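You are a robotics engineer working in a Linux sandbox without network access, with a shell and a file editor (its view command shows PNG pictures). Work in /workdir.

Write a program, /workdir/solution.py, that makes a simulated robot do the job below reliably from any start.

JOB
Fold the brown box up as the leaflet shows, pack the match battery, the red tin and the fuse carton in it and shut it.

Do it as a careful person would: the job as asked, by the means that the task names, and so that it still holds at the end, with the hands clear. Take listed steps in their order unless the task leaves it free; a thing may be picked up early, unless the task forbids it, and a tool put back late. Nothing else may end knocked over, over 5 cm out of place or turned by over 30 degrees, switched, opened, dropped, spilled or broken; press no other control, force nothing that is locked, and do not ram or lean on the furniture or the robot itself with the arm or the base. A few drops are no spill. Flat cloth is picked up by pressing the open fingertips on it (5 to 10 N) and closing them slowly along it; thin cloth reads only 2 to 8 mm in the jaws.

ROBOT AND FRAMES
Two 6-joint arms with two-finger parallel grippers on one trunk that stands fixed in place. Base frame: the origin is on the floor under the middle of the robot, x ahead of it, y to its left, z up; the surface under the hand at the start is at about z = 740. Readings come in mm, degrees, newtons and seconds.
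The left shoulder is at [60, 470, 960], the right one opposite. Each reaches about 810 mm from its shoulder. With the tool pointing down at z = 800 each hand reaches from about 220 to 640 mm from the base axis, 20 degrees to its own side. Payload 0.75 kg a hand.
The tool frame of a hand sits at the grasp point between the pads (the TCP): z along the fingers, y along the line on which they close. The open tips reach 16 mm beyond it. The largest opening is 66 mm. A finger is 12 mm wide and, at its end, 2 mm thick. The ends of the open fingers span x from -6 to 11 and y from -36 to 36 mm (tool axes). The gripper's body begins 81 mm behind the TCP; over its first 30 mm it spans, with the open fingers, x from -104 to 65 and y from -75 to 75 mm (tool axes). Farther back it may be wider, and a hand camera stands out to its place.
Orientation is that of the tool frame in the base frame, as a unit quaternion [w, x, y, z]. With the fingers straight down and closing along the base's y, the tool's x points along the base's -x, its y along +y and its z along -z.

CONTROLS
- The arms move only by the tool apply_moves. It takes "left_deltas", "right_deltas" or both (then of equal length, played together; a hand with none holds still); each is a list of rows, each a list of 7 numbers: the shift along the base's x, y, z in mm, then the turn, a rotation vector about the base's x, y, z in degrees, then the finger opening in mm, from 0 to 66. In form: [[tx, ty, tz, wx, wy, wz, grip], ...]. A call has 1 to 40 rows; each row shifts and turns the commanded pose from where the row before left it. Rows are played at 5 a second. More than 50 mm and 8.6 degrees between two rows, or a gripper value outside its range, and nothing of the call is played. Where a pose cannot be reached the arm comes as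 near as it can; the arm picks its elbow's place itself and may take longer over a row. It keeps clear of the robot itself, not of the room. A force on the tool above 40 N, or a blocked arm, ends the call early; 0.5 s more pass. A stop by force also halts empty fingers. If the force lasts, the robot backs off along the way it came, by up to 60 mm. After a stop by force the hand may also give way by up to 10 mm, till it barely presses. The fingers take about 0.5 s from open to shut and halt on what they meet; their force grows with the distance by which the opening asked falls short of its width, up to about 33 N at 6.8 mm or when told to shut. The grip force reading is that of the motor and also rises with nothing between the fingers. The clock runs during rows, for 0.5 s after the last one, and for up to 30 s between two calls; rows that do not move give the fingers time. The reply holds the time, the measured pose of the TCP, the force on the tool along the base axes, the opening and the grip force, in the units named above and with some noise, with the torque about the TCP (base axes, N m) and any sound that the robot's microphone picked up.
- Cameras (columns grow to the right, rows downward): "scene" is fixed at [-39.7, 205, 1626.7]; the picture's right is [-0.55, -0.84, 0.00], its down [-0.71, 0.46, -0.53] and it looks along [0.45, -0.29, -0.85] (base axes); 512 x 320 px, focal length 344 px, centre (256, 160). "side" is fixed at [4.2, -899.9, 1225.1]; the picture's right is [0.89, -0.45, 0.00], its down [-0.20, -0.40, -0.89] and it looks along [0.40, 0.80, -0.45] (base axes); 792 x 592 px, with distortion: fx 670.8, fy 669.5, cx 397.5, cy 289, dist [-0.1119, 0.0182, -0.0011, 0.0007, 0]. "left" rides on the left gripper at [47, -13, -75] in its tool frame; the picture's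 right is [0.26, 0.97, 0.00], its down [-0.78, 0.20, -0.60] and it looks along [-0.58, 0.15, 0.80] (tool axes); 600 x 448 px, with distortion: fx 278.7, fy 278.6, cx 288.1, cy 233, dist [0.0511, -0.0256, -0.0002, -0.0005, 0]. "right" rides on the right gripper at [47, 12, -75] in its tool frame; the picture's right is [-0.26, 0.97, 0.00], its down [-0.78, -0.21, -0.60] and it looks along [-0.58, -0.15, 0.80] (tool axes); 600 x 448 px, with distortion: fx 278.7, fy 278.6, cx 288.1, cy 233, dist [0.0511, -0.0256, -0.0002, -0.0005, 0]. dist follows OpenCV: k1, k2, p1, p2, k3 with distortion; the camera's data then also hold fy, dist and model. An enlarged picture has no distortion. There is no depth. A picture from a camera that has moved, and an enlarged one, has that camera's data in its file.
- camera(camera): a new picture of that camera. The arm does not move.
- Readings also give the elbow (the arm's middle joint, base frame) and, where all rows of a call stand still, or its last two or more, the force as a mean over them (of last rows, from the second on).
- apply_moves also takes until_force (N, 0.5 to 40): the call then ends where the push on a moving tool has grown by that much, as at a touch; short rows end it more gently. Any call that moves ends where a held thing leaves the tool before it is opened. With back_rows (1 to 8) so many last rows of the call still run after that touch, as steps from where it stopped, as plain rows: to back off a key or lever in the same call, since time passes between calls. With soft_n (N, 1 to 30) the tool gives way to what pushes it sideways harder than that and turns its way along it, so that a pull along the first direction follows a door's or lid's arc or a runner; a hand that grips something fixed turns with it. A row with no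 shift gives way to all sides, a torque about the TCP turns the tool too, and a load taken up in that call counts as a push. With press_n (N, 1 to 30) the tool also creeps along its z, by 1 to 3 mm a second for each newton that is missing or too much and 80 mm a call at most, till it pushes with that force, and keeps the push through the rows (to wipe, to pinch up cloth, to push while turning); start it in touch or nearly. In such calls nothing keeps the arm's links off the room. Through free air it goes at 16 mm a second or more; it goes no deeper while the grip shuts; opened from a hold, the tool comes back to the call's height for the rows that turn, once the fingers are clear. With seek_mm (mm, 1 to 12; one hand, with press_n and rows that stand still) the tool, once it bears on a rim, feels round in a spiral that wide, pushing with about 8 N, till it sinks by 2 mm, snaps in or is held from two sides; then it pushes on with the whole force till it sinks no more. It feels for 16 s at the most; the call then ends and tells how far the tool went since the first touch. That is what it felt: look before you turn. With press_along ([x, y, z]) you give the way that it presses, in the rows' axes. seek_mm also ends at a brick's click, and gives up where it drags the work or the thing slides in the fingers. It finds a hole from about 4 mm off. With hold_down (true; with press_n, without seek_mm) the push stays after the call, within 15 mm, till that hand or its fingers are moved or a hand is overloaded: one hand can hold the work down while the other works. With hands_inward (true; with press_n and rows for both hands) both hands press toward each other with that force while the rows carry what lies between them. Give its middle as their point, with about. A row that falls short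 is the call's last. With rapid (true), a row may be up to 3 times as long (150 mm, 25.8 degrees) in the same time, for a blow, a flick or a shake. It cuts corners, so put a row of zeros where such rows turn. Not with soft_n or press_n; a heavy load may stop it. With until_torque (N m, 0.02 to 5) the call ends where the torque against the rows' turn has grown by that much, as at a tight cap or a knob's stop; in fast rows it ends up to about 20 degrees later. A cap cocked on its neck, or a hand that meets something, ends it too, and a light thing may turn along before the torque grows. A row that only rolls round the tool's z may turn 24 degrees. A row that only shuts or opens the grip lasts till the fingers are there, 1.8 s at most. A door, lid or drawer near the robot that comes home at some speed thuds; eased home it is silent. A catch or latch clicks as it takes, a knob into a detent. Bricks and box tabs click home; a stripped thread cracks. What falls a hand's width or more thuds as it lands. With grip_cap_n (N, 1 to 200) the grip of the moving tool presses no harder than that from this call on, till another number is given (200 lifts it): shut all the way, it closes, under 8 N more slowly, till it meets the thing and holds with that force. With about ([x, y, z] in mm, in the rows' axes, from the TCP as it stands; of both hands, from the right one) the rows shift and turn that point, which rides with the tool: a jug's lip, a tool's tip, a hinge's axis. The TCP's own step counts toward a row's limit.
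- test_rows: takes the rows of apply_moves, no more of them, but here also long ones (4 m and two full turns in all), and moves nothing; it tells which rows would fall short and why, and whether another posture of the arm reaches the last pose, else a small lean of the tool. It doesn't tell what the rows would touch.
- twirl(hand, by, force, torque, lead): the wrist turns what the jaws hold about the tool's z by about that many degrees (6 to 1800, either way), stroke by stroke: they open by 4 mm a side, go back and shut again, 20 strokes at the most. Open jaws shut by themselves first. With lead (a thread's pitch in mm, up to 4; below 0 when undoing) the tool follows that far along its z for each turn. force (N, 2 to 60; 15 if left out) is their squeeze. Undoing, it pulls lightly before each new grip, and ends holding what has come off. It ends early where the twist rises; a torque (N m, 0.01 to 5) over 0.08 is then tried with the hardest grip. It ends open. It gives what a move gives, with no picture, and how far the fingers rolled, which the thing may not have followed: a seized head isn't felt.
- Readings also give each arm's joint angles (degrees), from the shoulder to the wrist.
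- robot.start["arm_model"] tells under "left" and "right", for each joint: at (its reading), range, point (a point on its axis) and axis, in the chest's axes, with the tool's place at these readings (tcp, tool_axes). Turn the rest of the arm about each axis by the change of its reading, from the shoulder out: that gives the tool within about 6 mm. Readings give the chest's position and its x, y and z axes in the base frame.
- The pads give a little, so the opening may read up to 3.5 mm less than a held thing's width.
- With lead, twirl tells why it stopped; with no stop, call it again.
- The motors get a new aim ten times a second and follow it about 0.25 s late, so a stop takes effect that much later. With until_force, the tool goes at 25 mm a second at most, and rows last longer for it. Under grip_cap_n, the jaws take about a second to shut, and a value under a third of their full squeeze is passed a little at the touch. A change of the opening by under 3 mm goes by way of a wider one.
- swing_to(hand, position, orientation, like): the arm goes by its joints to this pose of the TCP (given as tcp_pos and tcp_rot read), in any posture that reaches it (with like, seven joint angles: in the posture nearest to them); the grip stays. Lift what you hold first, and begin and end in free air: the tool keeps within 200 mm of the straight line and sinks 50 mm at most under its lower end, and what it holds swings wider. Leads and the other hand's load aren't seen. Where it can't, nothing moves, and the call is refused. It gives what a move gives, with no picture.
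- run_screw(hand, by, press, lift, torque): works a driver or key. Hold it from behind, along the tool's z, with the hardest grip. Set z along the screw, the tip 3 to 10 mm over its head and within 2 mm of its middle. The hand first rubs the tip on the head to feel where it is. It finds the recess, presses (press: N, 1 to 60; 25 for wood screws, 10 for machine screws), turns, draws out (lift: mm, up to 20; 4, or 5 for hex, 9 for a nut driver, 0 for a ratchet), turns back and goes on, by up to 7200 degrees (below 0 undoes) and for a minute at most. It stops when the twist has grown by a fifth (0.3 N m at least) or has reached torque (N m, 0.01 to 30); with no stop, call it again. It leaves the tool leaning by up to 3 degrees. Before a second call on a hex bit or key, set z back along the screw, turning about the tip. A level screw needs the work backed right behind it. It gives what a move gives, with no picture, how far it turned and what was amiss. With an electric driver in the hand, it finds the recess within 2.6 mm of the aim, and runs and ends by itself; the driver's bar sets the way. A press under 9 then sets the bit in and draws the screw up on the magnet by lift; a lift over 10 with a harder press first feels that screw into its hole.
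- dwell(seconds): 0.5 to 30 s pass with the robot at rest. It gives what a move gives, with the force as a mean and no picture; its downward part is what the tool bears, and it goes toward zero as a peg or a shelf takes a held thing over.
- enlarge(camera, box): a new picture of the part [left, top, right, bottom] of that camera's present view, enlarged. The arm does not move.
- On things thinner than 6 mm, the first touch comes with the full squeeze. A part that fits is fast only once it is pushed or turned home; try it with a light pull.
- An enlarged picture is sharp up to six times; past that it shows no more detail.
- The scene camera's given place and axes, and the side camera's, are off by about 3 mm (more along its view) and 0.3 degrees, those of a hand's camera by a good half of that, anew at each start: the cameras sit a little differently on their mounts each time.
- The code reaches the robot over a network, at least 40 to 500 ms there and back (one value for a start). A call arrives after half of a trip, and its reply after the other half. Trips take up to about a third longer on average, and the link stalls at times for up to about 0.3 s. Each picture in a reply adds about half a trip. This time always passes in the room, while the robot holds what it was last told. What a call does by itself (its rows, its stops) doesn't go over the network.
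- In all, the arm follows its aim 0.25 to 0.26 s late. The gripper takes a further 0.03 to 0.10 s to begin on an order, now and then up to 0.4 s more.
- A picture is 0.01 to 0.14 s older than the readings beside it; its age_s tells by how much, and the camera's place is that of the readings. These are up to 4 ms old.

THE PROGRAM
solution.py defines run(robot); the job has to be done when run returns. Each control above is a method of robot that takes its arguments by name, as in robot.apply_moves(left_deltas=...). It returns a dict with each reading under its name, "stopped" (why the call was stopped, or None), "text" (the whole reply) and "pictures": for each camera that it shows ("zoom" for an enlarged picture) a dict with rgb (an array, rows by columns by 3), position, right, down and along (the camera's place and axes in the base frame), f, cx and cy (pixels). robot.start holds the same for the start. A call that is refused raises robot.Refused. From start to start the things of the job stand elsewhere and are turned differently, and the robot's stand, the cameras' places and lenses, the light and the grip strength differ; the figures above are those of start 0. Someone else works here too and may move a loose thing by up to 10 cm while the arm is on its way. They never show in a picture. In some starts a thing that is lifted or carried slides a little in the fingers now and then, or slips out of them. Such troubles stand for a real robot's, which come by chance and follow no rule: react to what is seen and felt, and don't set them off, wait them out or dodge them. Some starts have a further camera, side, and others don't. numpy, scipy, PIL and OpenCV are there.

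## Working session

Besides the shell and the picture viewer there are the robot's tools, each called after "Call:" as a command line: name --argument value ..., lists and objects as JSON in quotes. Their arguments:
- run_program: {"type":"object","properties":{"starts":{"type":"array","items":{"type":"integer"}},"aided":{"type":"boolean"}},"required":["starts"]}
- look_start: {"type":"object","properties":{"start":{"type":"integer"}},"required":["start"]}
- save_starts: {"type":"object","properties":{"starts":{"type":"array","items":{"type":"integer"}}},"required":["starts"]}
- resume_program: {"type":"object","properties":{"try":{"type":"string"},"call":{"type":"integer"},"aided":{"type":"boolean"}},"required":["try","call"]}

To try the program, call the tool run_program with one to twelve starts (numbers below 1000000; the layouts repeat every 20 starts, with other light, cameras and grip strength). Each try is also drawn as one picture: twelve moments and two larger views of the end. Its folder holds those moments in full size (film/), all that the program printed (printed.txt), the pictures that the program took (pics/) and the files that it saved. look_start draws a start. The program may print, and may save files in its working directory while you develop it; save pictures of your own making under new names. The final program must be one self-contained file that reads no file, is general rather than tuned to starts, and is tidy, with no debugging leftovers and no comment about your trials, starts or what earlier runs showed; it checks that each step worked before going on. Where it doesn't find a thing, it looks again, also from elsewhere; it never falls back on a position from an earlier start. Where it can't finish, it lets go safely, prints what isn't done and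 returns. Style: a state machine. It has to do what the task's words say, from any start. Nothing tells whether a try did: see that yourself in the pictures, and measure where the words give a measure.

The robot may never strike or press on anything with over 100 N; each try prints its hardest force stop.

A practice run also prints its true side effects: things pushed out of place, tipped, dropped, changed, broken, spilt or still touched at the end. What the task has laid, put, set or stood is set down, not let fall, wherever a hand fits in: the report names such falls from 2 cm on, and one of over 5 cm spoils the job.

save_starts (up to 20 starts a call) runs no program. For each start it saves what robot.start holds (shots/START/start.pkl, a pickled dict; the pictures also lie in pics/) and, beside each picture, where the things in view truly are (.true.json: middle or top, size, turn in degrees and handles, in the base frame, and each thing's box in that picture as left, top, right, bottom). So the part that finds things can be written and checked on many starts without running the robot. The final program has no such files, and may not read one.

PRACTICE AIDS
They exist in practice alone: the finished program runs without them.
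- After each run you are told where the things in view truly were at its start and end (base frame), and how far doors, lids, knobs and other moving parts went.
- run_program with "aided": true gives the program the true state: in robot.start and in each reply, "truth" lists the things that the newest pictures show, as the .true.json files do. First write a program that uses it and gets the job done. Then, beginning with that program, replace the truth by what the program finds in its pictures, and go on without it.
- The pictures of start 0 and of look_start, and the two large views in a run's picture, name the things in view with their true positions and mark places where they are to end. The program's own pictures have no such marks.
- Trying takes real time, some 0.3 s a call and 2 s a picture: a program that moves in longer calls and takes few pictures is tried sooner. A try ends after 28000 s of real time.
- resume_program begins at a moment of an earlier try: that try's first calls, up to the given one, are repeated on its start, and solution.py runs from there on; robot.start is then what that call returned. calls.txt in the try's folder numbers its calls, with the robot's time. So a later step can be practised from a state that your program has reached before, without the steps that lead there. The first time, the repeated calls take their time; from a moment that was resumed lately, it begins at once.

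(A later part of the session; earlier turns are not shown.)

View /workdir/my/a.png

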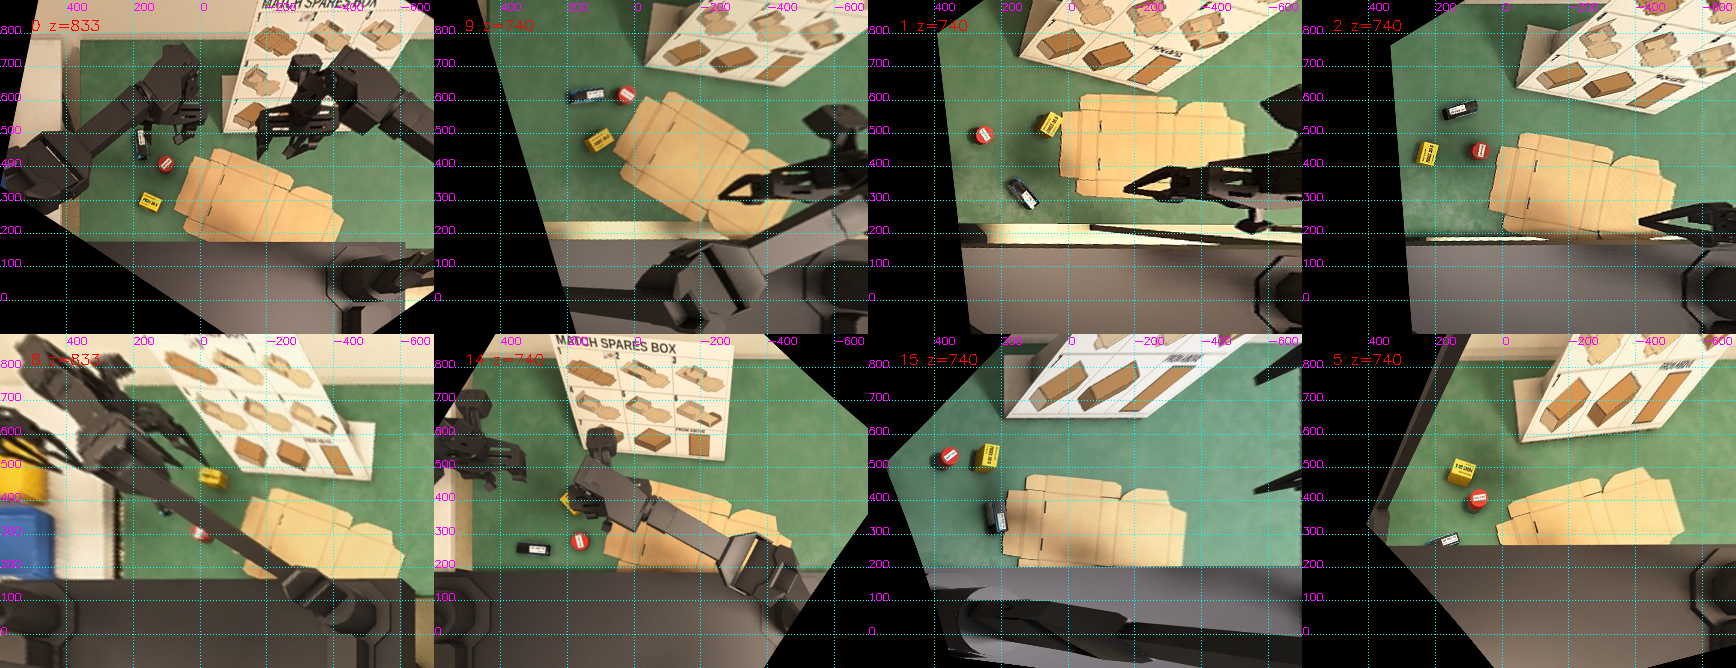

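```bash
cd /workdir; mkdir -p dev; cat > dev/core0.py <<'EOF'
import numpy as np, cv2, pickle, time
from scipy.spatial.transform import Rotation as Rot
np.set_printoptions(precision=1, suppress=True, linewidth=200)
def unit(v):
    v=np.asarray(v,float); return v/np.linalg.norm(v)
def quat(q): return Rot.from_quat([q[1],q[2],q[3],q[0]]).as_matrix()
def rotvec(R): return Rot.from_matrix(R).as_rotvec()
def rot(v): return Rot.from_rotvec(v).as_matrix()
def frame(z,x):
    z=unit(z); x=unit(np.asarray(x,float)-z*np.dot(x,z)); return np.column_stack([x,np.cross(z,x),z])
def tilted(az,tilt,xaz):
    """tool pointing down, leaning by tilt toward azimuth az; xaz: azimuth of the tool's x before leaning"""
    a,t,b=np.radians([az,tilt,xaz])
    return rot(t*np.array([np.sin(a),-np.cos(a),0]))@frame([0,0,-1],[np.cos(b),np.sin(b),0])
def proj(p,P):
    d=P-p['position']; z=d@p['along']; x=d@p['right']/z; y=d@p['down']/z
    if 'dist' in p:
        k1,k2,p1,p2,k3=p['dist']; r=x*x+y*y; g=1+k1*r+k2*r*r+k3*r**3
        x,y=x*g+2*p1*x*y+p2*(r+2*x*x), y*g+p1*(r+2*y*y)+2*p2*x*y
    return np.stack([p['f']*x+p['cx'],p.get('fy',p['f'])*y+p['cy']],-1)
class Bot:
    def __init__(s,robot):
        s.robot=robot; s.r=robot.start; s.log=[]
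        s.cmd={h:s.pose(h) for h in('left','right')}; s.grip={h:min(66,s.r[h+'_finger_gap']) for h in s.cmd}
    def pose(s,h): return np.array(s.r[h+'_tcp_pos']),quat(s.r[h+'_tcp_rot'])
    def go(s,h,p,R=None,grip=None,step=30,**kw):
        p0,R0=s.cmd[h]; R=R0 if R is None else R; p=np.asarray(p,float)
        if grip is not None: s.grip[h]=grip
        w=np.degrees(rotvec(R@R0.T)); n=int(max(1,np.ceil(np.linalg.norm(p-p0)/step),np.ceil(np.linalg.norm(w)/8)))
        row=[*map(float,(p-p0)/n),*map(float,w/n),s.grip[h]]
        s.r=s.robot.apply_moves(**{h+'_deltas':[row]*n},**kw)
        s.cmd[h]=s.pose(h) if s.r['stopped'] else (p,R)
        return s.r
    def shot(s,cam):
        r=s.robot.camera(camera=cam); s.log.append(dict(cam=cam,reading={k:v for k,v in s.r.items() if k not in('pictures','text')},reply=r)); return r
    def save(s):
        pickle.dump(dict(start=s.robot.start,log=s.log),open('log.pkl','wb'))
EOF
cat > dev/e1.py <<'EOF'
def run(robot):
    b=Bot(robot); T={t['name']:t for t in robot.start['truth']}
    c=np.array(T['brown box']['centre']); rng=np.random.default_rng(1)
    b.go('right',[330,-330,1020]); b.go('left',[330,250,1020])
    yaw=np.radians(T['brown box']['yaw']-180); Rb=rot([0,0,yaw])
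    if c[0]>400:
      p=robot.start['pictures']['side']
      for u,v in [(-90,140),(90,140),(-90,0),(90,0),(-90,-140),(90,-140),(-80,-280),(80,-280)]:
        x,y=proj(p,c+Rb@[u,v,0]); r=robot.enlarge(camera='side',box=[int(x-100),int(y-75),int(x+100),int(y+75)]); b.log.append(dict(cam='zoom',reply=r))
    else:
      for h,sg in(('right',-1),('left',1)):
        n=0
        for i in range(400):
            p=np.array([rng.uniform(260,450),sg*rng.uniform(-120,260),rng.uniform(810,980)])
            az=np.degrees(np.arctan2(p[1]-sg*470,p[0]-60))
            R=tilted(az+rng.uniform(-110,110),rng.uniform(0,40),az+180+rng.uniform(-110,110))
            wr=p-200*R[:,2]
            if np.linalg.norm(wr-[60,sg*470,960])>585: continue
            cam=p+R@[47,0,-75]; al=R@[-.42,0,.9]
            if al[2]>-.6: continue
            hit=Rb.T@(cam+al*(742-cam[2])/al[2]-c)
            if abs(hit[0])>130 or not -300<hit[1]<160: continue
            if (p+R@[-104,0,-120])[0]>540 or (p+R@[-104,0,-120])[2]<880 and (p+R@[-104,0,-120])[0]<210: continue
            r=b.go(h,p,R)
            if r['stopped'] or 'short' in r['text']: print(r['stopped'],r['text'][-300:]); b.cmd[h]=b.pose(h)
            b.shot(h); b.log[-1]['cmd']=b.cmd[h]; n+=1
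            if n==22: break
        b.go(h,[330,sg*300,1020],tilted(0,0,180))
    b.save()
EOF
cat dev/core0.py dev/e1.py > solution.py
```

```text
(no output)
```

Call:
run_program --starts '[9,18,15]' --aided true

```text
start 9: the program ran to its end; ended at 5 s after 10 calls; force stops 0; side effects: none; picture: runs/004_start9/film.png
truly, at the start (base frame, mm): brown box middle [422.0, -148.0, 741.0], turned 149.0 degrees; match battery middle [602.0, 150.0, 749.0], turned 8.0 degrees; brown box inside top [421.0, -149.0, 743.0], turned 149.0 degrees; red tin middle [600.0, 40.0, 751.0], turned 56.0 degrees; fuse carton middle [468.0, 115.0, 750.0], turned -58.0 degrees; brown box right back ear middle [256.0, -179.0, 741.0], turned to 0.0 degrees (shut 90.0, open 0.0); brown box back wall middle [364.0, -244.0, 741.0], turned to -0.0 degrees (shut 90.0, open 0.0); brown box right side middle [313.0, -83.0, 741.0], turned to 0.0 degrees (shut 90.0, open 0.0); brown box right lid wing middle [208.0, -279.0, 741.0], turned to 0.0 degrees (shut 90.0, open 0.0); brown box right front ear middle [371.0, 14.0, 741.0], turned to -0.0 degrees (shut 90.0, open 0.0); brown box lid middle [309.0, -336.0, 741.0], turned to 0.0 degrees (shut 90.0, open 0.0); brown box left back ear middle [474.0, -309.0, 741.0], turned to 0.0 degrees (shut 90.0, open 0.0); brown box front wall middle [480.0, -52.0, 741.0], turned to -0.0 degrees (shut 90.0, open 0.0); brown box left side middle [531.0, -213.0, 741.0], turned to 0.0 degrees (shut 90.0, open 0.0); brown box left lid wing middle [408.0, -399.0, 741.0], turned to 0.0 degrees (shut 90.0, open 0.0); brown box wall top middle [495.0, -27.0, 741.0], turned to -0.0 degrees (shut 90.0, open 0.0)
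truly, at the end (base frame, mm): brown box middle [422.0, -148.0, 741.0], turned 149.0 degrees; match battery middle [602.0, 150.0, 749.0], turned 8.0 degrees; brown box inside top [421.0, -149.0, 743.0], turned 149.0 degrees; red tin middle [600.0, 40.0, 751.0], turned 56.0 degrees; fuse carton middle [468.0, 115.0, 750.0], turned -58.0 degrees; brown box lid middle [309.0, -336.0, 741.0], turned to 0.0 degrees (shut 90.0, open 0.0); brown box back wall middle [364.0, -244.0, 741.0], turned to -0.0 degrees (shut 90.0, open 0.0); brown box left lid wing middle [408.0, -399.0, 741.0], turned to 0.0 degrees (shut 90.0, open 0.0); brown box lid flap middle [257.0, -424.0, 741.0], turned to 0.0 degrees (shut 90.0, open 0.0); brown box right lid wing middle [208.0, -279.0, 741.0], turned to 0.0 degrees (shut 90.0, open 0.0); brown box left back ear middle [474.0, -309.0, 741.0], turned to 0.0 degrees (shut 90.0, open 0.0); brown box right back ear middle [256.0, -179.0, 741.0], turned to 0.0 degrees (shut 90.0, open 0.0); brown box left side middle [531.0, -213.0, 741.0], turned to 0.0 degrees (shut 90.0, open 0.0); brown box right front ear middle [371.0, 14.0, 741.0], turned to -0.0 degrees (shut 90.0, open 0.0); brown box right side middle [313.0, -83.0, 741.0], turned to 0.0 degrees (shut 90.0, open 0.0); brown box inner wall middle [509.0, -3.0, 741.0], turned to -0.0 degrees (shut 90.0, open 0.0)
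truly, parts that move: brown box right back ear turns from 90 (shut) to 0 (open) degrees: 0 at the start, 0 to 0 on the way, 0 at the end; brown box back wall turns from 90 (shut) to 0 (open) degrees: -0 at the start, -0 to -0 on the way, -0 at the end; brown box right side turns from 90 (shut) to 0 (open) degrees: 0 at the start, 0 to 0 on the way, 0 at the end; brown box right lid wing turns from 90 (shut) to 0 (open) degrees: 0 at the start, 0 to 0 on the way, 0 at the end; brown box right front ear turns from 90 (shut) to 0 (open) degrees: -0 at the start, -0 to -0 on the way, -0 at the end; brown box lid turns from 90 (shut) to 0 (open) degrees: 0 at the start, 0 to 0 on the way, 0 at the end; brown box left back ear turns from 90 (shut) to 0 (open) degrees: 0 at the start, 0 to 0 on the way, 0 at the end; brown box front wall turns from 90 (shut) to 0 (open) degrees: -0 at the start, -0 to -0 on the way, -0 at the end

start 18: the program ran to its end; ended at 129 s after 92 calls; force stops 0; side effects: none; picture: runs/004_start18/film.png
truly, at the start (base frame, mm): brown box middle [356.0, -1.0, 741.0], turned 179.0 degrees; match battery middle [269.0, 285.0, 749.0], turned -75.0 degrees; brown box inside top [356.0, -3.0, 743.0], turned 179.0 degrees; red tin middle [438.0, 291.0, 751.0], turned 45.0 degrees; fuse carton middle [584.0, 311.0, 750.0], turned -160.0 degrees; brown box back wall middle [354.0, -113.0, 741.0], turned to -0.0 degrees (shut 90.0, open 0.0); brown box right side middle [229.0, 1.0, 741.0], turned to 0.0 degrees (shut 90.0, open 0.0); brown box front wall middle [357.0, 111.0, 741.0], turned to -0.0 degrees (shut 90.0, open 0.0); brown box left side middle [483.0, -2.0, 741.0], turned to 0.0 degrees (shut 90.0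, open 0.0); brown box right back ear middle [228.0, -111.0, 741.0], turned to 0.0 degrees (shut 90.0, open 0.0); brown box wall top middle [357.0, 140.0, 741.0], turned to -0.0 degrees (shut 90.0, open 0.0); brown box left back ear middle [481.0, -114.0, 741.0], turned to 0.0 degrees (shut 90.0, open 0.0); brown box right front ear middle [230.0, 113.0, 741.0], turned to -0.0 degrees (shut 90.0, open 0.0); brown box inner wall middle [358.0, 169.0, 741.0], turned to -0.0 degrees (shut 90.0, open 0.0); brown box left front ear middle [484.0, 110.0, 741.0], turned to -0.0 degrees (shut 90.0, open 0.0); brown box lid middle [353.0, -220.0, 741.0], turned to 0.0 degrees (shut 90.0, open 0.0)
truly, at the end (base frame, mm): brown box middle [356.0, -1.0, 741.0], turned 179.0 degrees; match battery middle [269.0, 285.0, 749.0], turned -75.0 degrees; brown box inside top [356.0, -3.0, 743.0], turned 179.0 degrees; red tin middle [438.0, 291.0, 751.0], turned 45.0 degrees; fuse carton middle [584.0, 311.0, 750.0], turned -160.0 degrees; brown box lid flap middle [352.0, -323.0, 741.0], turned to 0.0 degrees (shut 90.0, open 0.0); brown box lid middle [353.0, -220.0, 741.0], turned to 0.0 degrees (shut 90.0, open 0.0); brown box right lid wing middle [236.0, -222.0, 741.0], turned to 0.0 degrees (shut 90.0, open 0.0); brown box inner wall middle [358.0, 169.0, 741.0], turned to -0.0 degrees (shut 90.0, open 0.0); brown box left lid wing middle [470.0, -225.0, 741.0], turned to 0.0 degrees (shut 90.0, open 0.0); brown box wall top middle [357.0, 140.0, 741.0], turned to -0.0 degrees (shut 90.0, open 0.0); brown box back wall middle [354.0, -113.0, 741.0], turned to -0.0 degrees (shut 90.0, open 0.0); brown box front wall middle [357.0, 111.0, 741.0], turned to -0.0 degrees (shut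 90.0, open 0.0); brown box right back ear middle [228.0, -111.0, 741.0], turned to 0.0 degrees (shut 90.0, open 0.0); brown box right front ear middle [230.0, 113.0, 741.0], turned to -0.0 degrees (shut 90.0, open 0.0); brown box left back ear middle [481.0, -114.0, 741.0], turned to 0.0 degrees (shut 90.0, open 0.0)
truly, parts that move: brown box back wall turns from 90 (shut) to 0 (open) degrees: -0 at the start, -0 to -0 on the way, -0 at the end; brown box right side turns from 90 (shut) to 0 (open) degrees: 0 at the start, 0 to 0 on the way, 0 at the end; brown box front wall turns from 90 (shut) to 0 (open) degrees: -0 at the start, -0 to -0 on the way, -0 at the end; brown box left side turns from 90 (shut) to 0 (open) degrees: 0 at the start, 0 to 0 on the way, 0 at the end; brown box right back ear turns from 90 (shut) to 0 (open) degrees: 0 at the start, 0 to 0 on the way, 0 at the end; brown box wall top turns from 90 (shut) to 0 (open) degrees: -0 at the start, -0 to -0 on the way, -0 at the end; brown box left back ear turns from 90 (shut) to 0 (open) degrees: 0 at the start, 0 to 0 on the way, 0 at the end; brown box right front ear turns from 90 (shut) to 0 (open) degrees: -0 at the start, -0 to -0 on the way, -0 at the end
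None ut of reach, approached as far as the arm can: row 14 (row 14: joint 6 at its end (1 is at the shoulder); short by 8.0 mm and 7.0 degrees)
right joints allow a turn about the tool's z of: [0.0, -350.0]
chest position: [0.0, -0.1, 959.8]
chest axes: [[1.0, 0.0, 0.0], [0.0, 1.0, 0.0], [0.0, 0.0, 1.0]]
None  out of reach, approached as far as the arm can: row 1 (row 1: joint 6 at its end (1 is at the shoulder); short by 6.0 mm and 7.0 degrees)
right joints allow a turn about the tool's z of: [0.0, -350.0]
chest position: [0.0, -0.1, 959.8]
chest axes: [[1.0, 0.0, 0.0], [0.0, 1.0, 0.0], [0.0, 0.0, 1.0]]
None ut of reach, approached as far as the arm can: row 14 (row 14: joint 6 at its end (1 is at the shoulder); short by 4.0 mm and 4.0 degrees)
right joints allow a turn about the tool's z of: [0.0, -350.0]
chest position: [0.0, -0.1, 959.8]
chest axes: [[1.0, 0.0, 0.0], [0.0, 1.0, 0.0], [0.0, 0.0, 1.0]]
None _finger_gap: 66.1
right_gripper_force: 0.1
right_joint angles: [32.6, -4.3, 0.0, 102.4, 0.9, 84.5, 32.5]
right_elbow: [91.8, -450.5, 1264.2]
left joints allow a turn about the tool's z of: [350.0, 0.0]
chest position: [0.0, -0.1, 959.8]
chest axes: [[1.0, 0.0, 0.0], [0.0, 1.0, 0.0], [0.0, 0.0, 1.0]]
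None _finger_gap: 66.1
right_gripper_force: 0.0
right_joint angles: [32.6, -4.3, 0.0, 102.4, 0.9, 84.5, 32.5]
right_elbow: [91.8, -450.5, 1264.2]
left joints allow a turn about the tool's z of: [350.0, 0.0]
chest position: [0.0, -0.1, 959.8]
chest axes: [[1.0, 0.0, 0.0], [0.0, 1.0, 0.0], [0.0, 0.0, 1.0]]
None _finger_gap: 66.1
right_gripper_force: 0.0
right_joint angles: [32.6, -4.4, 0.0, 102.4, 0.9, 84.5, 32.5]
right_elbow: [91.8, -450.5, 1264.2]
left joints allow a turn about the tool's z of: [350.0, 0.0]
chest position: [0.0, -0.1, 959.8]
chest axes: [[1.0, 0.0, 0.0], [0.0, 1.0, 0.0], [0.0, 0.0, 1.0]]

start 15: the program ran to its end; ended at 115 s after 92 calls; force stops 2, the hardest at 40 N; side effects: none; picture: runs/004_start15/film.png
truly, at the start (base frame, mm): brown box middle [316.0, -6.0, 741.0], turned 174.0 degrees; match battery middle [346.0, 224.0, 749.0], turned -81.0 degrees; brown box inside top [316.0, -8.0, 743.0], turned 174.0 degrees; red tin middle [516.0, 372.0, 751.0], turned 127.0 degrees; fuse carton middle [517.0, 255.0, 750.0], turned 170.0 degrees; brown box right side middle [189.0, 7.0, 741.0], turned to 0.0 degrees (shut 90.0, open 0.0); brown box front wall middle [327.0, 106.0, 741.0], turned to -0.0 degrees (shut 90.0, open 0.0); brown box back wall middle [304.0, -118.0, 741.0], turned to -0.0 degrees (shut 90.0, open 0.0); brown box wall top middle [330.0, 134.0, 741.0], turned to -0.0 degrees (shut 90.0, open 0.0); brown box right front ear middle [201.0, 119.0, 741.0], turned to -0.0 degrees (shut 90.0, open 0.0); brown box right back ear middle [178.0, -104.0, 741.0], turned to 0.0 degrees (shut 90.0, open 0.0); brown box left side middle [442.0, -19.0, 741.0], turned to 0.0 degrees (shut 90.0, open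 0.0); brown box inner wall middle [333.0, 163.0, 741.0], turned to -0.0 degrees (shut 90.0, open 0.0); brown box left front ear middle [453.0, 93.0, 741.0], turned to -0.0 degrees (shut 90.0, open 0.0); brown box left back ear middle [431.0, -130.0, 741.0], turned to 0.0 degrees (shut 90.0, open 0.0); brown box lid middle [294.0, -224.0, 741.0], turned to 0.0 degrees (shut 90.0, open 0.0)
truly, at the end (base frame, mm): brown box middle [316.0, -6.0, 741.0], turned 174.0 degrees; match battery middle [346.0, 224.0, 749.0], turned -81.0 degrees; brown box inside top [316.0, -8.0, 743.0], turned 174.0 degrees; red tin middle [516.0, 372.0, 751.0], turned 127.0 degrees; fuse carton middle [517.0, 255.0, 750.0], turned 170.0 degrees; brown box back wall middle [304.0, -118.0, 741.0], turned to -0.0 degrees (shut 90.0, open 0.0); brown box left side middle [442.0, -19.0, 741.0], turned to 0.0 degrees (shut 90.0, open 0.0); brown box left back ear middle [431.0, -130.0, 741.0], turned to 0.0 degrees (shut 90.0, open 0.0); brown box front wall middle [327.0, 106.0, 741.0], turned to -0.0 degrees (shut 90.0, open 0.0); brown box right side middle [189.0, 7.0, 741.0], turned to 0.0 degrees (shut 90.0, open 0.0); brown box right back ear middle [178.0, -104.0, 741.0], turned to 0.0 degrees (shut 90.0, open 0.0); brown box wall top middle [330.0, 134.0, 741.0], turned to -0.0 degrees (shut 90.0, open 0.0); brown box left front ear middle [453.0, 93.0, 741.0], turned to -0.0 degrees (shut 90.0, open 0.0); brown box lid middle [294.0, -224.0, 741.0], turned to 0.0 degrees (shut 90.0, open 0.0); brown box inner wall middle [333.0, 163.0, 741.0], turned to -0.0 degrees (shut 90.0, open 0.0); brown box right front ear middle [201.0, 119.0, 741.0], turned to -0.0 degrees (shut 90.0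, open 0.0)
truly, parts that move: brown box right side turns from 90 (shut) to 0 (open) degrees: 0 at the start, 0 to 0 on the way, 0 at the end; brown box front wall turns from 90 (shut) to 0 (open) degrees: -0 at the start, -0 to -0 on the way, -0 at the end; brown box back wall turns from 90 (shut) to 0 (open) degrees: -0 at the start, -0 to -0 on the way, -0 at the end; brown box wall top turns from 90 (shut) to 0 (open) degrees: -0 at the start, -0 to -0 on the way, -0 at the end; brown box right front ear turns from 90 (shut) to 0 (open) degrees: -0 at the start, -0 to -0 on the way, -0 at the end; brown box right back ear turns from 90 (shut) to 0 (open) degrees: 0 at the start, 0 to 0 on the way, 0 at the end; brown box left side turns from 90 (shut) to 0 (open) degrees: 0 at the start, 0 to 0 on the way, 0 at the end; brown box inner wall turns from 90 (shut) to 0 (open) degrees: -0 at the start, -0 to -0 on the way, -0 at the end
hardest at 40 N
stopped in row 7 (right hand): the force on the tool passed its limit at 40 N (the readings are from after the stop); the commanded pose is now the measured one
None .1
right_joint angles: [51.4, 23.8, 0.0, 97.5, 21.5, 35.6, -170.7]
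right_elbow: [170.8, -331.0, 1208.7]
left joints allow a turn about the tool's z of: [350.0, 0.0]
chest position: [0.1, -0.1, 960.1]
chest axes: [[1.0, 0.0, 0.0], [0.0, 1.0, 0.0], [0.0, 0.0, 1.0]]
stops so far: 1, the hardest at 40 N
None .2
right_joint angles: [51.4, 23.8, 0.0, 97.4, 21.5, 35.6, -170.7]
right_elbow: [170.8, -331.0, 1208.7]
left joints allow a turn about the tool's z of: [350.0, 0.0]
chest position: [0.1, -0.1, 960.1]
chest axes: [[1.0, 0.0, 0.0], [0.0, 1.0, 0.0], [0.0, 0.0, 1.0]]
stops so far: 1, the hardest at 40 N
None .0
right_joint angles: [51.5, 23.8, 0.0, 97.4, 21.5, 35.6, -170.8]
right_elbow: [172.6, -334.7, 1210.4]
left joints allow a turn about the tool's z of: [350.0, 0.0]
chest position: [0.1, -0.1, 960.1]
chest axes: [[1.0, 0.0, 0.0], [0.0, 1.0, 0.0], [0.0, 0.0, 1.0]]
stops so far: 1, the hardest at 40 N
None .0
right_joint angles: [51.5, 23.8, 0.0, 97.4, 21.5, 35.6, -170.7]
right_elbow: [172.6, -334.7, 1210.4]
left joints allow a turn about the tool's z of: [350.0, 0.0]
chest position: [0.1, -0.1, 960.1]
chest axes: [[1.0, 0.0, 0.0], [0.0, 1.0, 0.0], [0.0, 0.0, 1.0]]
stops so far: 1, the hardest at 40 N
None .0
right_joint angles: [51.5, 23.8, 0.0, 97.4, 21.5, 35.6, -170.7]
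right_elbow: [172.6, -334.7, 1210.4]
left joints allow a turn about the tool's z of: [350.0, 0.0]
chest position: [0.1, -0.1, 960.1]
chest axes: [[1.0, 0.0, 0.0], [0.0, 1.0, 0.0], [0.0, 0.0, 1.0]]
stops so far: 1, the hardest at 40 N
stopped in row 15 (right hand): the force on the tool passed its limit at 40 N (the readings are from after the stop) (hand on the other arm); the commanded pose is now the measured one  -0.1, 960.1]
chest axes: [[1.0, 0.0, 0.0], [0.0, 1.0, 0.0], [0.0, 0.0, 1.0]]
stops so far: 2, the hardest at 40 N
stopped in row 15 (right hand): the force on the tool passed its limit at 40 N (the readings are from after the stop) (hand on the other arm); the commanded pose is now the measured one
None .0
right_joint angles: [53.0, 24.5, 0.0, 98.6, 21.2, 36.6, -171.0]
right_elbow: [166.6, -327.9, 1205.8]
left joints allow a turn about the tool's z of: [350.0, 0.0]
chest position: [0.1, -0.1, 960.1]
chest axes: [[1.0, 0.0, 0.0], [0.0, 1.0, 0.0], [0.0, 0.0, 1.0]]
stops so far: 2, the hardest at 40 N
```

```bash
cd /workdir; ls runs
```

```text
002_start0
003_start0
004_start15
004_start18
004_start9
```

```bash
cd /workdir; cat > my/outl.py <<'EOF'
exec(open('dev/core0.py').read())
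L=pickle.load(open('runs/004_start9/log.pkl','rb'))
T={t['name']:t for t in L['start']['truth']}
c=np.array(T['brown box']['centre'])+[0,0,1.9]; Rb=rot([0,0,np.radians(149.05-180)])
S=.3
u,v=np.meshgrid(np.arange(-10,170,S),np.arange(210,-360,-S))
P=np.stack([u,v,0*u],-1)@Rb.T+c
out=np.zeros(u.shape+(3,),'u1');best=np.full(u.shape,1e9)
for l in L['log']:
    p=l['reply']['pictures']['zoom']; q=proj(p,P).astype('f4')
    d=np.maximum(abs(q[...,0]-396)/396,abs(q[...,1]-294)/294)
    im=cv2.remap(p['rgb'][...,::-1],q[...,0],q[...,1],cv2.INTER_CUBIC)
    m=d<best; out[m]=im[m]; best[m]=d[m]
for U in range(0,170,10):
    x=int((U+10)/S); out[::6,x]=(255,0,0); cv2.putText(out,str(U),(x-8,12),0,.35,(255,255,255))
for V in range(-350,210,10):
    y=int((210-V)/S); out[y,::6]=(255,0,0); cv2.putText(out,str(V),(0,y),0,.35,(0,0,0))
cv2.imwrite('my/a.png',np.hstack([out[:634],out[634:1268],out[1266:1900]]))
EOF
python3 my/outl.py
```

```text
(no output)
```

View /workdir/my/a.png

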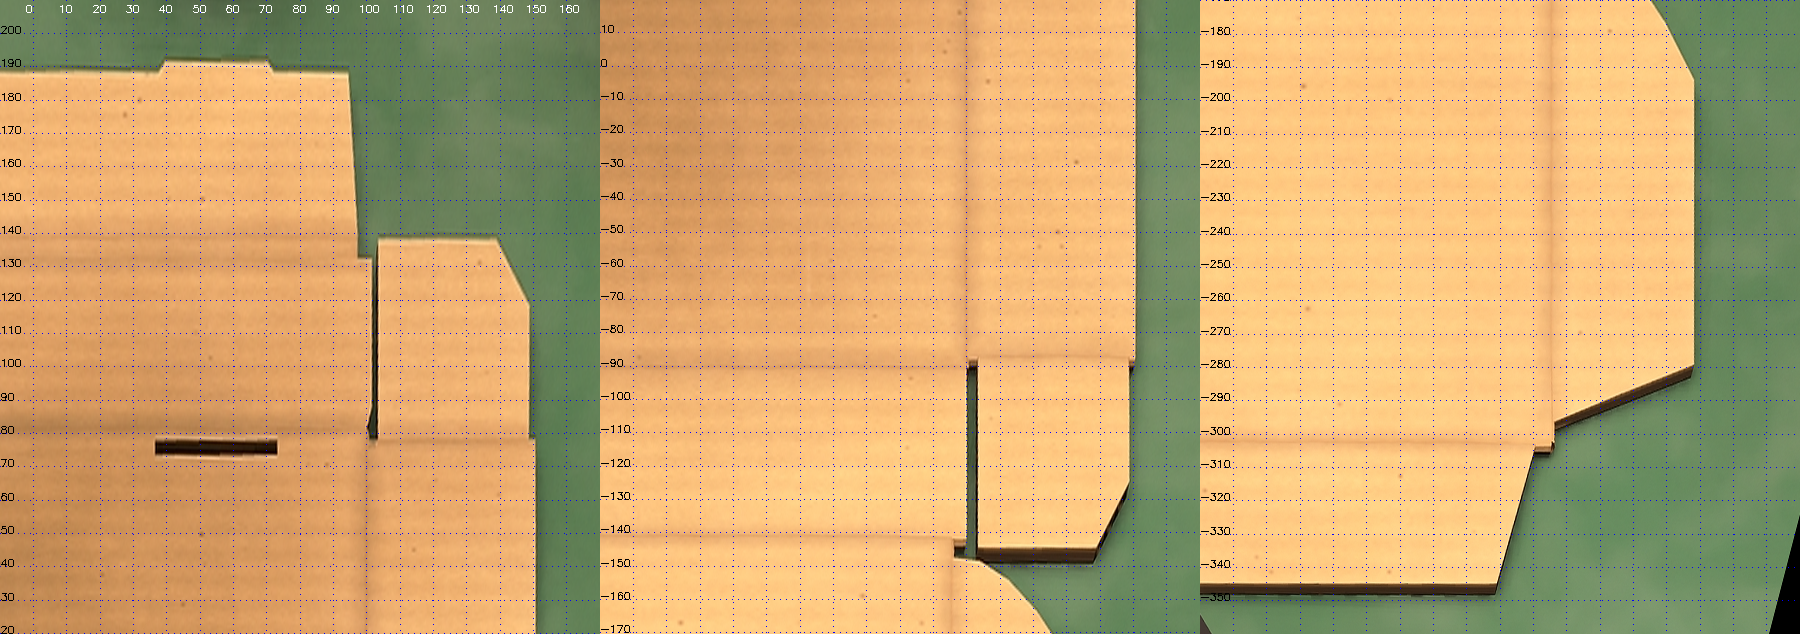

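```bash
cd /workdir; cat > dev/model0.py <<'EOF'
def mirror(poly): return [(-u,v) for u,v in poly[::-1]]
def both(half): return half+mirror(half)
SIDE=[(101.5,-83),(152,-83),(152,83),(101.5,83)]
FEAR=[(104.5,83),(150,83),(150,124),(140.3,143.5),(104.5,143.5)]
BEAR=[(104.5,-83),(104.5,-141),(140.3,-141),(150,-121.5),(150,-83)]
WING=[(97,-295),(139.3,-277.5),(139.3,-190.5),(131,-174),(124,-162),(114,-151),(104,-144.5),(97,-143.5)]
PANELS={ # name: parent, pivot, axis, outline
 'base':(None,None,None,both([(101.5,-86.5),(101.5,86.5)])),
 'side+':('base',(101.5,0),(0,-1),SIDE),'side-':('base',(-101.5,0),(0,1),mirror(SIDE)),
 'fear+':('side+',(0,83),(1,0),FEAR),'fear-':('side-',(0,83),(1,0),mirror(FEAR)),
 'bear+':('side+',(0,-83),(-1,0),BEAR),'bear-':('side-',(0,-83),(-1,0),mirror(BEAR)),
 'front':('base',(0,86.5),(1,0),both([(102.5,86.5),(102.5,137.5)])),
 'top':('front',(0,137.5),(1,0),both([(98.5,137.5),(98.5,144.4)])),
 'inner':('top',(0,144.4),(1,0),both([(98.5,144.4),(95.7,194),(73.5,194),(71.5,197.3),(41,197.3),(39,194)])),
 'back':('base',(0,-86.5),(-1,0),both([(101.5,-137.6),(101.5,-86.5)])),
 'lid':('back',(0,-137.6),(-1,0),both([(97,-301),(97,-137.6)])),
 'wing+':('lid',(97,0),(0,-1),WING),'wing-':('lid',(-97,0),(0,1),mirror(WING)),
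 'flap':('lid',(0,-301),(-1,0),both([(80,-344),(91.5,-301)])),
}
TRUE={'left side':'side+','right side':'side-','left front ear':'fear+','right front ear':'fear-','left back ear':'bear+','right back ear':'bear-','front wall':'front','wall top':'top','inner wall':'inner','back wall':'back','lid':'lid','left lid wing':'wing+','right lid wing':'wing-','lid flap':'flap'}
def angles(r):
    return {TRUE[t['name'][10:]]:t['now'] for t in r['truth'] if t['name'][10:] in TRUE}
def box_truth(r):
    T={t['name']:t for t in r['truth']}
    b=T['brown box']; return np.array(b['centre']),(b['yaw']%360)-180,b['tilt']
EOF
cat > my/cal.py <<'EOF'
import sys
exec(open('dev/core0.py').read());exec(open('dev/model0.py').read())
from scipy.optimize import least_squares
from scipy.ndimage import map_coordinates
def samples():
    P=[];N=[]
    polys=[np.array(v[3],'f4') for v in PANELS.values()]
    for poly in polys:
        for a,b in zip(poly,np.roll(poly,-1,0)):
            L=np.linalg.norm(b-a); t=(b-a)/L; n=np.array([t[1],-t[0]])
            for s in np.arange(2.5,L-2,5):
                p=a+t*s
                if any(cv2.pointPolygonTest(q,tuple(map(float,p+k*n)),False)>=0 for q in polys for k in(1,4,7)): continue
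                P.append([*p,0]);N.append([*n,0])
    return np.array(P),np.array(N)
P0,N0=samples()
def moved(p,x):
    R=rot(x[3:]); q=dict(p); q['position']=p['position']+x[:3]
    for k in('right','down','along'): q[k]=R@p[k]
    return q
def fit(p,c,Rb):
    f=cv2.GaussianBlur(p['rgb'].astype('f4'),(0,0),.7); ch=(f[...,0]-f[...,1])/(f[...,0]+f[...,1]+20); br=f[...,0]
    P=P0@Rb.T+c;N=N0@Rb.T
    P=P+np.outer(np.where(np.einsum('ij,ij->i',p['position']-P,N)>0,-1.5,1.5),[0,0,1])
    Tn=np.cross([0,0,1],N)
    x=np.zeros(6);H,W=ch.shape
    for rad in(45,35,25,15,10,6,4,3,3):
        q=moved(p,x); a=proj(q,P); t=proj(q,P+Tn)-a; n=np.stack([t[:,1],-t[:,0]],1); n/=np.linalg.norm(n,axis=1)[:,None]
        n*=np.sign(np.sum(n*(proj(q,P+N)-a),1))[:,None]
        d=P-q['position']; ok=(d@q['along']>.55*np.linalg.norm(d,axis=1))&(a[:,0]>3)&(a[:,0]<W-4)&(a[:,1]>3)&(a[:,1]<H-4)
        s=np.arange(-rad-6,rad+6.1,.5); g=a[:,None]+n[:,None]*s[None,:,None]
        C=map_coordinates(ch,[g[...,1],g[...,0]],order=1,cval=0); B=map_coordinates(br,[g[...,1],g[...,0]],order=1,cval=0)
        k=np.arange(12,len(s)-12)
        sc=(C[:,k-2]-C[:,k+2])*(C[:,k+6]<-.04)*(C[:,k-10]>.03)*(B[:,k-10]>110)
        j=sc.argmax(1); ok&=sc.max(1)>.04; tg=a+n*s[k][j][:,None]
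        if ok.sum()<30: return None
        def res(x): return np.r_[np.sum((proj(moved(p,x),P[ok])-tg[ok])*n[ok],1),x[:3]/20,x[3:]/.1]
        o=least_squares(res,x,loss='cauchy',f_scale=max(.5,rad/6),x_scale=[1,1,1,.005,.005,.005]); x=o.x
    cov=np.linalg.inv(o.jac.T@o.jac)
    return x,ok.sum(),np.median(abs(o.fun)),np.sqrt(np.diag(cov))
if __name__=='__main__':
  for run in sys.argv[1:]:
    L=pickle.load(open(f'runs/{run}/log.pkl','rb')); T={t['name']:t for t in L['start']['truth']}
    a=np.array(T['brown box front wall']['centre'])-T['brown box lid']['centre']
    c=np.array(T['brown box']['centre'])+[0,0,.4]; Rb=rot([0,0,np.arctan2(a[1],a[0])-np.pi/2]); out=[]
    for l in L['log']:
        h=l['cam']; p=l['reply']['pictures'][h]; r=fit(p,c,Rb)
        if r is None: print('none'); continue
        x,n,e,sd=r; tp=np.array(l['reading'][h+'_tcp_pos']); Rt=quat(l['reading'][h+'_tcp_rot'])
        dt=p['position']+x[:3]+rot(x[3:])@(tp-p['position'])-tp
        print(h[0],n,'%.2f'%e,'sd%.1f'%sd[:3].max(),'dtcp',dt,'drot',np.degrees(x[3:]),'tool',np.degrees(Rt.T@x[3:]),np.round(l['reading'][h+'_joint angles']).astype(int))
        out.append(dict(h=h,x=x,dt=dt,e=e,sd=sd,reading=l['reading'],cmd=l['cmd'],cam={k:v for k,v in p.items() if k!='rgb'}))
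    pickle.dump((L['start']['arm_model'],out),open(f'my/cal_{run}.pkl','wb'))
EOF
python3 my/cal.py 004_start18 ; python3 my/cal.py 004_start15 | cut -c1-120 | awk 'NR%3==0'
```

```text
r 87 0.02 sd1.9 dtcp [-1.7  5.5 -4. ] drot [-1.1 -4.   1.6] tool [ 2.7 -3.  -2. ] [ 31  18   0 112  16  55   1]
r 92 0.01 sd3.6 dtcp [-4.  12.8 -1.5] drot [ 0.7 -4.4  2.2] tool [ 1.2 -4.2 -2.3] [ 48  14   0 113   0  50  21]
r 99 0.04 sd2.7 dtcp [-6.5 16.1 -1.4] drot [ 1.8 -3.8  2. ] tool [ 3.   3.1 -1.5] [ 69  33   0  67 -16  72 -96]
r 144 0.01 sd1.0 dtcp [-3.3 10.  -4. ] drot [ 0.1 -4.7  1.5] tool [ 3.1  3.7 -1.3] [  41   30    0   77   -5   71 -100]
r 153 0.04 sd0.8 dtcp [-4.6 17.1 -3.3] drot [ 2.4 -3.1  2.9] tool [ 4.7  0.8 -1.1] [ 72  27   0  88 -24  76 -60]
r 187 0.02 sd1.5 dtcp [ 0.4  9.6 -5.7] drot [ 0.2 -4.3  1.3] tool [ 3.8  1.8 -1.7] [ 46   6   0 109   8  65 -75]
r 153 0.03 sd2.7 dtcp [ 0.  11.  -6.9] drot [ 0.8 -4.6  0.8] tool [ 3.1 -3.4 -1.2] [52 15  0 91  7 76 -2]
r 128 0.02 sd1.9 dtcp [-2.1  8.8 -6.2] drot [-0.6 -4.3  0.9] tool [ 3.1 -2.  -2.6] [ 46  13   0 115  34  45 -20]
r 89 0.07 sd3.5 dtcp [-6.7 15.7 -1.5] drot [ 2.4 -3.6  1.9] tool [ 3.1 -3.1 -1.8] [ 69  40   0  68  -8  64 -11]
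r 166 0.03 sd1.5 dtcp [-4.3  6.6 -8.7] drot [-1.7 -4.3  0.2] tool [ 1.9  3.8 -1.7] [  28   22    0   85   24   68 -109]
r 85 0.02 sd5.0 dtcp [-9.3 14.   2.2] drot [ 1.3 -4.8  2.6] tool [-3.7 -3.1 -2.9] [50 36  0 84 -1 52 81]
r 82 0.06 sd4.1 dtcp [-5.9  3.2 -3.4] drot [-0.6 -5.1  1.9] tool [-1.6 -3.9 -3.4] [ 36  17   0 111  26  47  51]
r 88 0.02 sd4.3 dtcp [-2.5 10.7 -4.6] drot [-0.1 -4.6  1.8] tool [-3.4  2.5 -2.5] [ 51  26   0  94  13  57 175]
r 88 0.03 sd5.2 dtcp [ 0.1 10.7 -2.9] drot [ 0.2 -4.3  1.4] tool [-3.   2.6 -2.2] [ 51  26   0  94  13  57 175]
r 45 0.01 sd16.4 dtcp [1.4 9.8 1.4] drot [ 0.9 -2.   1.2] tool [-0.5 -2.1 -1.2] [50 47  0 58  2 77 43]
r 94 0.02 sd10.2 dtcp [-6.9 17.3  0.5] drot [ 1.4 -3.5  2.7] tool [ 0.8 -3.6 -2.8] [ 50  20   0 116  -6  32  12]
r 156 0.01 sd0.9 dtcp [ 0.4  5.8 -7. ] drot [-1.  -4.3  1.2] tool [ 3.9 -0.1 -2.4] [ 34  -2   0 127  24  53 -51]
r 110 0.02 sd0.9 dtcp [-2.3 11.4 -4.4] drot [ 0.6 -4.3  1.4] tool [-1.8 -3.6 -2.1] [55 27  0 98 13 51 68]
r 87 0.04 sd5.0 dtcp [-3.6  9.5 -4.1] drot [ 1.4 -3.1  1.2] tool [-1.3  2.5 -2.2] [ 61  32   0  90  16  44 175]
r 151 0.03 sd2.2 dtcp [-10.3   3.6 -10. ] drot [-3.2 -5.1 -0.2] tool [-3.  -4.9 -2. ] [22 28  0 86 41 73 76]
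r 100 0.07 sd1.5 dtcp [-4.4 11.9 -2.8] drot [ 1.7 -4.   1.8] tool [-0.9 -3.9 -2.5] [62 35  0 85  7 54 46]
r 175 0.04 sd2.1 dtcp [-4.7 11.4 -4.9] drot [ 0.9 -4.4 -0.4] tool [-3.2 -2.8 -1.5] [60 44  0 50 18 69 93]
l 104 0.04 sd4.7 dtcp [ 2.1 -0.2  3.4] drot [ 2.3 -2.2 -3.3] tool [0.5 3.2 3.2] [ 49  26   0  99   1  57 -93]
l 87 0.01 sd4.3 dtcp [3.9 2.4 0.2] drot [ 1.4 -2.  -2.2] tool [0.4 2.4 2.2] [ 66  33   0  76 -12  73 -96]
l 90 0.06 sd2.1 dtcp [ 2.8 -1.   2. ] drot [ 1.8 -2.3 -2.5] tool [-0.1  2.8  2.6] [ 69  34   0  78 -17  69 -80]
l 139 0.02 sd0.6 dtcp [-1.5  0.6 -1.9] drot [ 2.1 -1.3 -3. ] tool [1.4 2.5 2.7] [  36   42    0   74   20   69 -105]
l 126 0.05 sd1.7 dtcp [ 2.6 -0.2 -0.8] drot [ 2.  -1.5 -3.1] tool [-1.6  0.4  3.6] [ 56  15   0 104   1  45  16]
l 108 0.10 sd3.3 dtcp [ 5.   2.2 -2.7] drot [ 1.7 -1.4 -2.7] tool [-1.5 -1.4  2.9] [52 16  0 92  9 66 64]
l 134 0.05 sd1.9 dtcp [ 3.5 -0.8 -1.8] drot [ 1.7 -2.  -2.8] tool [-1.6  0.3  3.5] [65 30  0 81 -2 50 11]
l 85 0.02 sd1.3 dtcp [ 1.4 -1.9 -1.5] drot [ 1.7 -1.9 -2.9] tool [0.5 1.6 3.5] [ 64  21   0 102 -14  43 -89]
l 97 0.06 sd5.0 dtcp [ 2.9  1.  -0.3] drot [ 1.6 -2.  -3.1] tool [-1.4 -1.   3.6] [ 65  22   0  96 -11  50  48]
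l 105 0.07 sd2.8 dtcp [ 4.8  2.6 -1.9] drot [ 1.5 -1.8 -2.5] tool [-0.1 -2.2  2.6] [ 62  32   0  74   1  70 101]
l 86 0.03 sd3.4 dtcp [ 0.6  1.4 -3.4] drot [ 2.2 -2.4 -3.1] tool [ 2.7 -1.   3.4] [ 61  28   0  84   1  61 175]
l 85 0.04 sd3.4 dtcp [ 0.9  0.9 -3.5] drot [ 2.2 -2.3 -3.1] tool [ 2.7 -1.1  3.4] [ 61  28   0  84   1  61 175]
l 95 0.11 sd1.0 dtcp [-4.6  1.3 -5.5] drot [ 1.6 -1.8 -3.1] tool [-1.5 -1.3  3.4] [38 34  0 88 48 48 61]
l 157 0.46 sd1.7 dtcp [-0.6  0.4 -4. ] drot [ 1.7 -1.6 -2.7] tool [-0.3 -0.7  3.5] [ 57  19   0 105   4  12 176]
l 99 0.01 sd4.9 dtcp [ 1.1  2.6 -3.1] drot [ 1.5 -2.7 -2.9] tool [-2.7 -1.1  3.1] [56 37  0 67 -9 71 10]
l 157 0.05 sd1.3 dtcp [ 4.1 -1.7 -3. ] drot [ 1.8 -1.6 -2.5] tool [-1.8  1.8  2.3] [ 57  35   0  69  10  78 -23]
l 198 0.38 sd1.1 dtcp [ 1.9 -3.4 -1.1] drot [ 2.4 -1.4 -2.7] tool [-0.3  0.8  3.8] [ 52  -1   0 124 -28  30 -38]
l 87 0.14 sd2.1 dtcp [-1.1 -2.5 -3.2] drot [ 1.4 -2.4 -2.8] tool [-0.5  1.5  3.6] [ 67  24   0 102 -15  34 -66]
l 120 0.02 sd2.8 dtcp [ 3.9 -5.2  5.3] drot [ 2.3 -0.9 -2.1] tool [-1.4  1.9  2.3] [ 62  41   0  67 -34  86 -42]
l 130 0.02 sd3.4 dtcp [ 0.3  1.9 -5.8] drot [ 1.8 -1.3 -2.9] tool [-1.9 -0.9  3. ] [34 16  0 93 26 63 46]
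l 120 0.01 sd2.5 dtcp [ 0.5  0.  -4.1] drot [ 2.1 -1.  -2.3] tool [-2.2  1.3  2.1] [ 28  20   0  80  14  84 -17]
l 117 0.01 sd1.5 dtcp [ 4.7  2.4 -1.4] drot [ 1.3 -1.9 -2.6] tool [-0.8 -1.6  3. ] [69 38  0 69  1 59 83]
r 53 0.03 sd10.0 dtcp [-2.5 -4.1 -8.8] drot [-0.3 -0.1  3.7] tool [ 0.7 -0.3 -3.6] [ 69  33   0  66 -16  72 -96]
r 105 0.06 sd1.7 dtcp [ 0.2  1.1 -3.9] drot [1.1 0.2 3.9] tool [-0.2 -0.9 -4. ] [ 47   5   0 109   8  65 -74]
r 73 0.05 sd5.8 dtcp [-0.3  0.4 -4.7] drot [-0.3  0.3  4. ] tool [-0.7 -0.3 -3.9] [ 69  41   0  67  -8  64 -11]
r 82 0.01 sd6.5 dtcp [0.5 1.4 2. ] drot [ 1.3 -1.7  3.6] tool [-1.   0.2 -4.1] [ 35  17   0 110  26  48  52]
r 54 0.03 sd5.1 dtcp [-1.1  3.9 -2.9] drot [ 0.1 -0.1  3.6] tool [ 0.1 -0.2 -3.6] [50 47  0 59  2 77 43]
r 49 0.04 sd4.3 dtcp [-0.6 -4.3 -4.3] drot [0.6 0.1 4. ] tool [ 0.6 -0.6 -4. ] [  68   42    0   53    1   81 -100]
r 40 0.03 sd17.0 dtcp [ 2.6 -4.8 -1.5] drot [ 0.2 -1.9  2.9] tool [ 0.2  0.5 -3.4] [  54   24    0   98   22   35 -174]
l 139 0.02 sd0.6 dtcp [3.1 5.7 2.2] drot [0.6 2.1 3.8] tool [ 1.8 -1.2 -3.8] [ 50  25   0  99   0  55 -92]
l 119 0.31 sd0.6 dtcp [2.4 4.8 3.1] drot [0.3 3.1 2.9] tool [ 1.4 -1.8 -3.6] [  36   41    0   74   20   67 -105]
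l 87 0.03 sd4.2 dtcp [1.9 7.9 2.6] drot [0.8 3.1 3.7] tool [ 0.2  2.7 -4. ] [60 28  0 80 -4 57 24]
l 71 0.04 sd4.8 dtcp [-1.8 10.8  0.1] drot [1.  1.5 2.7] tool [-1.5  0.6 -2.9] [71 32  0 75  1 67 99]
l 89 0.05 sd4.4 dtcp [ 1.  -0.3  4.2] drot [0.4 4.6 2.1] tool [-1.9  1.4 -4.5] [38 35  0 88 48 47 60]
l 104 0.02 sd1.5 dtcp [ 3.7  7.  -1.4] drot [-0.9  4.   2.5] tool [-1.1 -1.4 -4.5] [ 56  20   0 105   6  12 174]
l 39 0.04 sd10.4 dtcp [-2.   3.3 -1.3] drot [1.3 2.2 3.6] tool [-1.9 -0.2 -3.9] [60 35  0 73  4 55 95]
```

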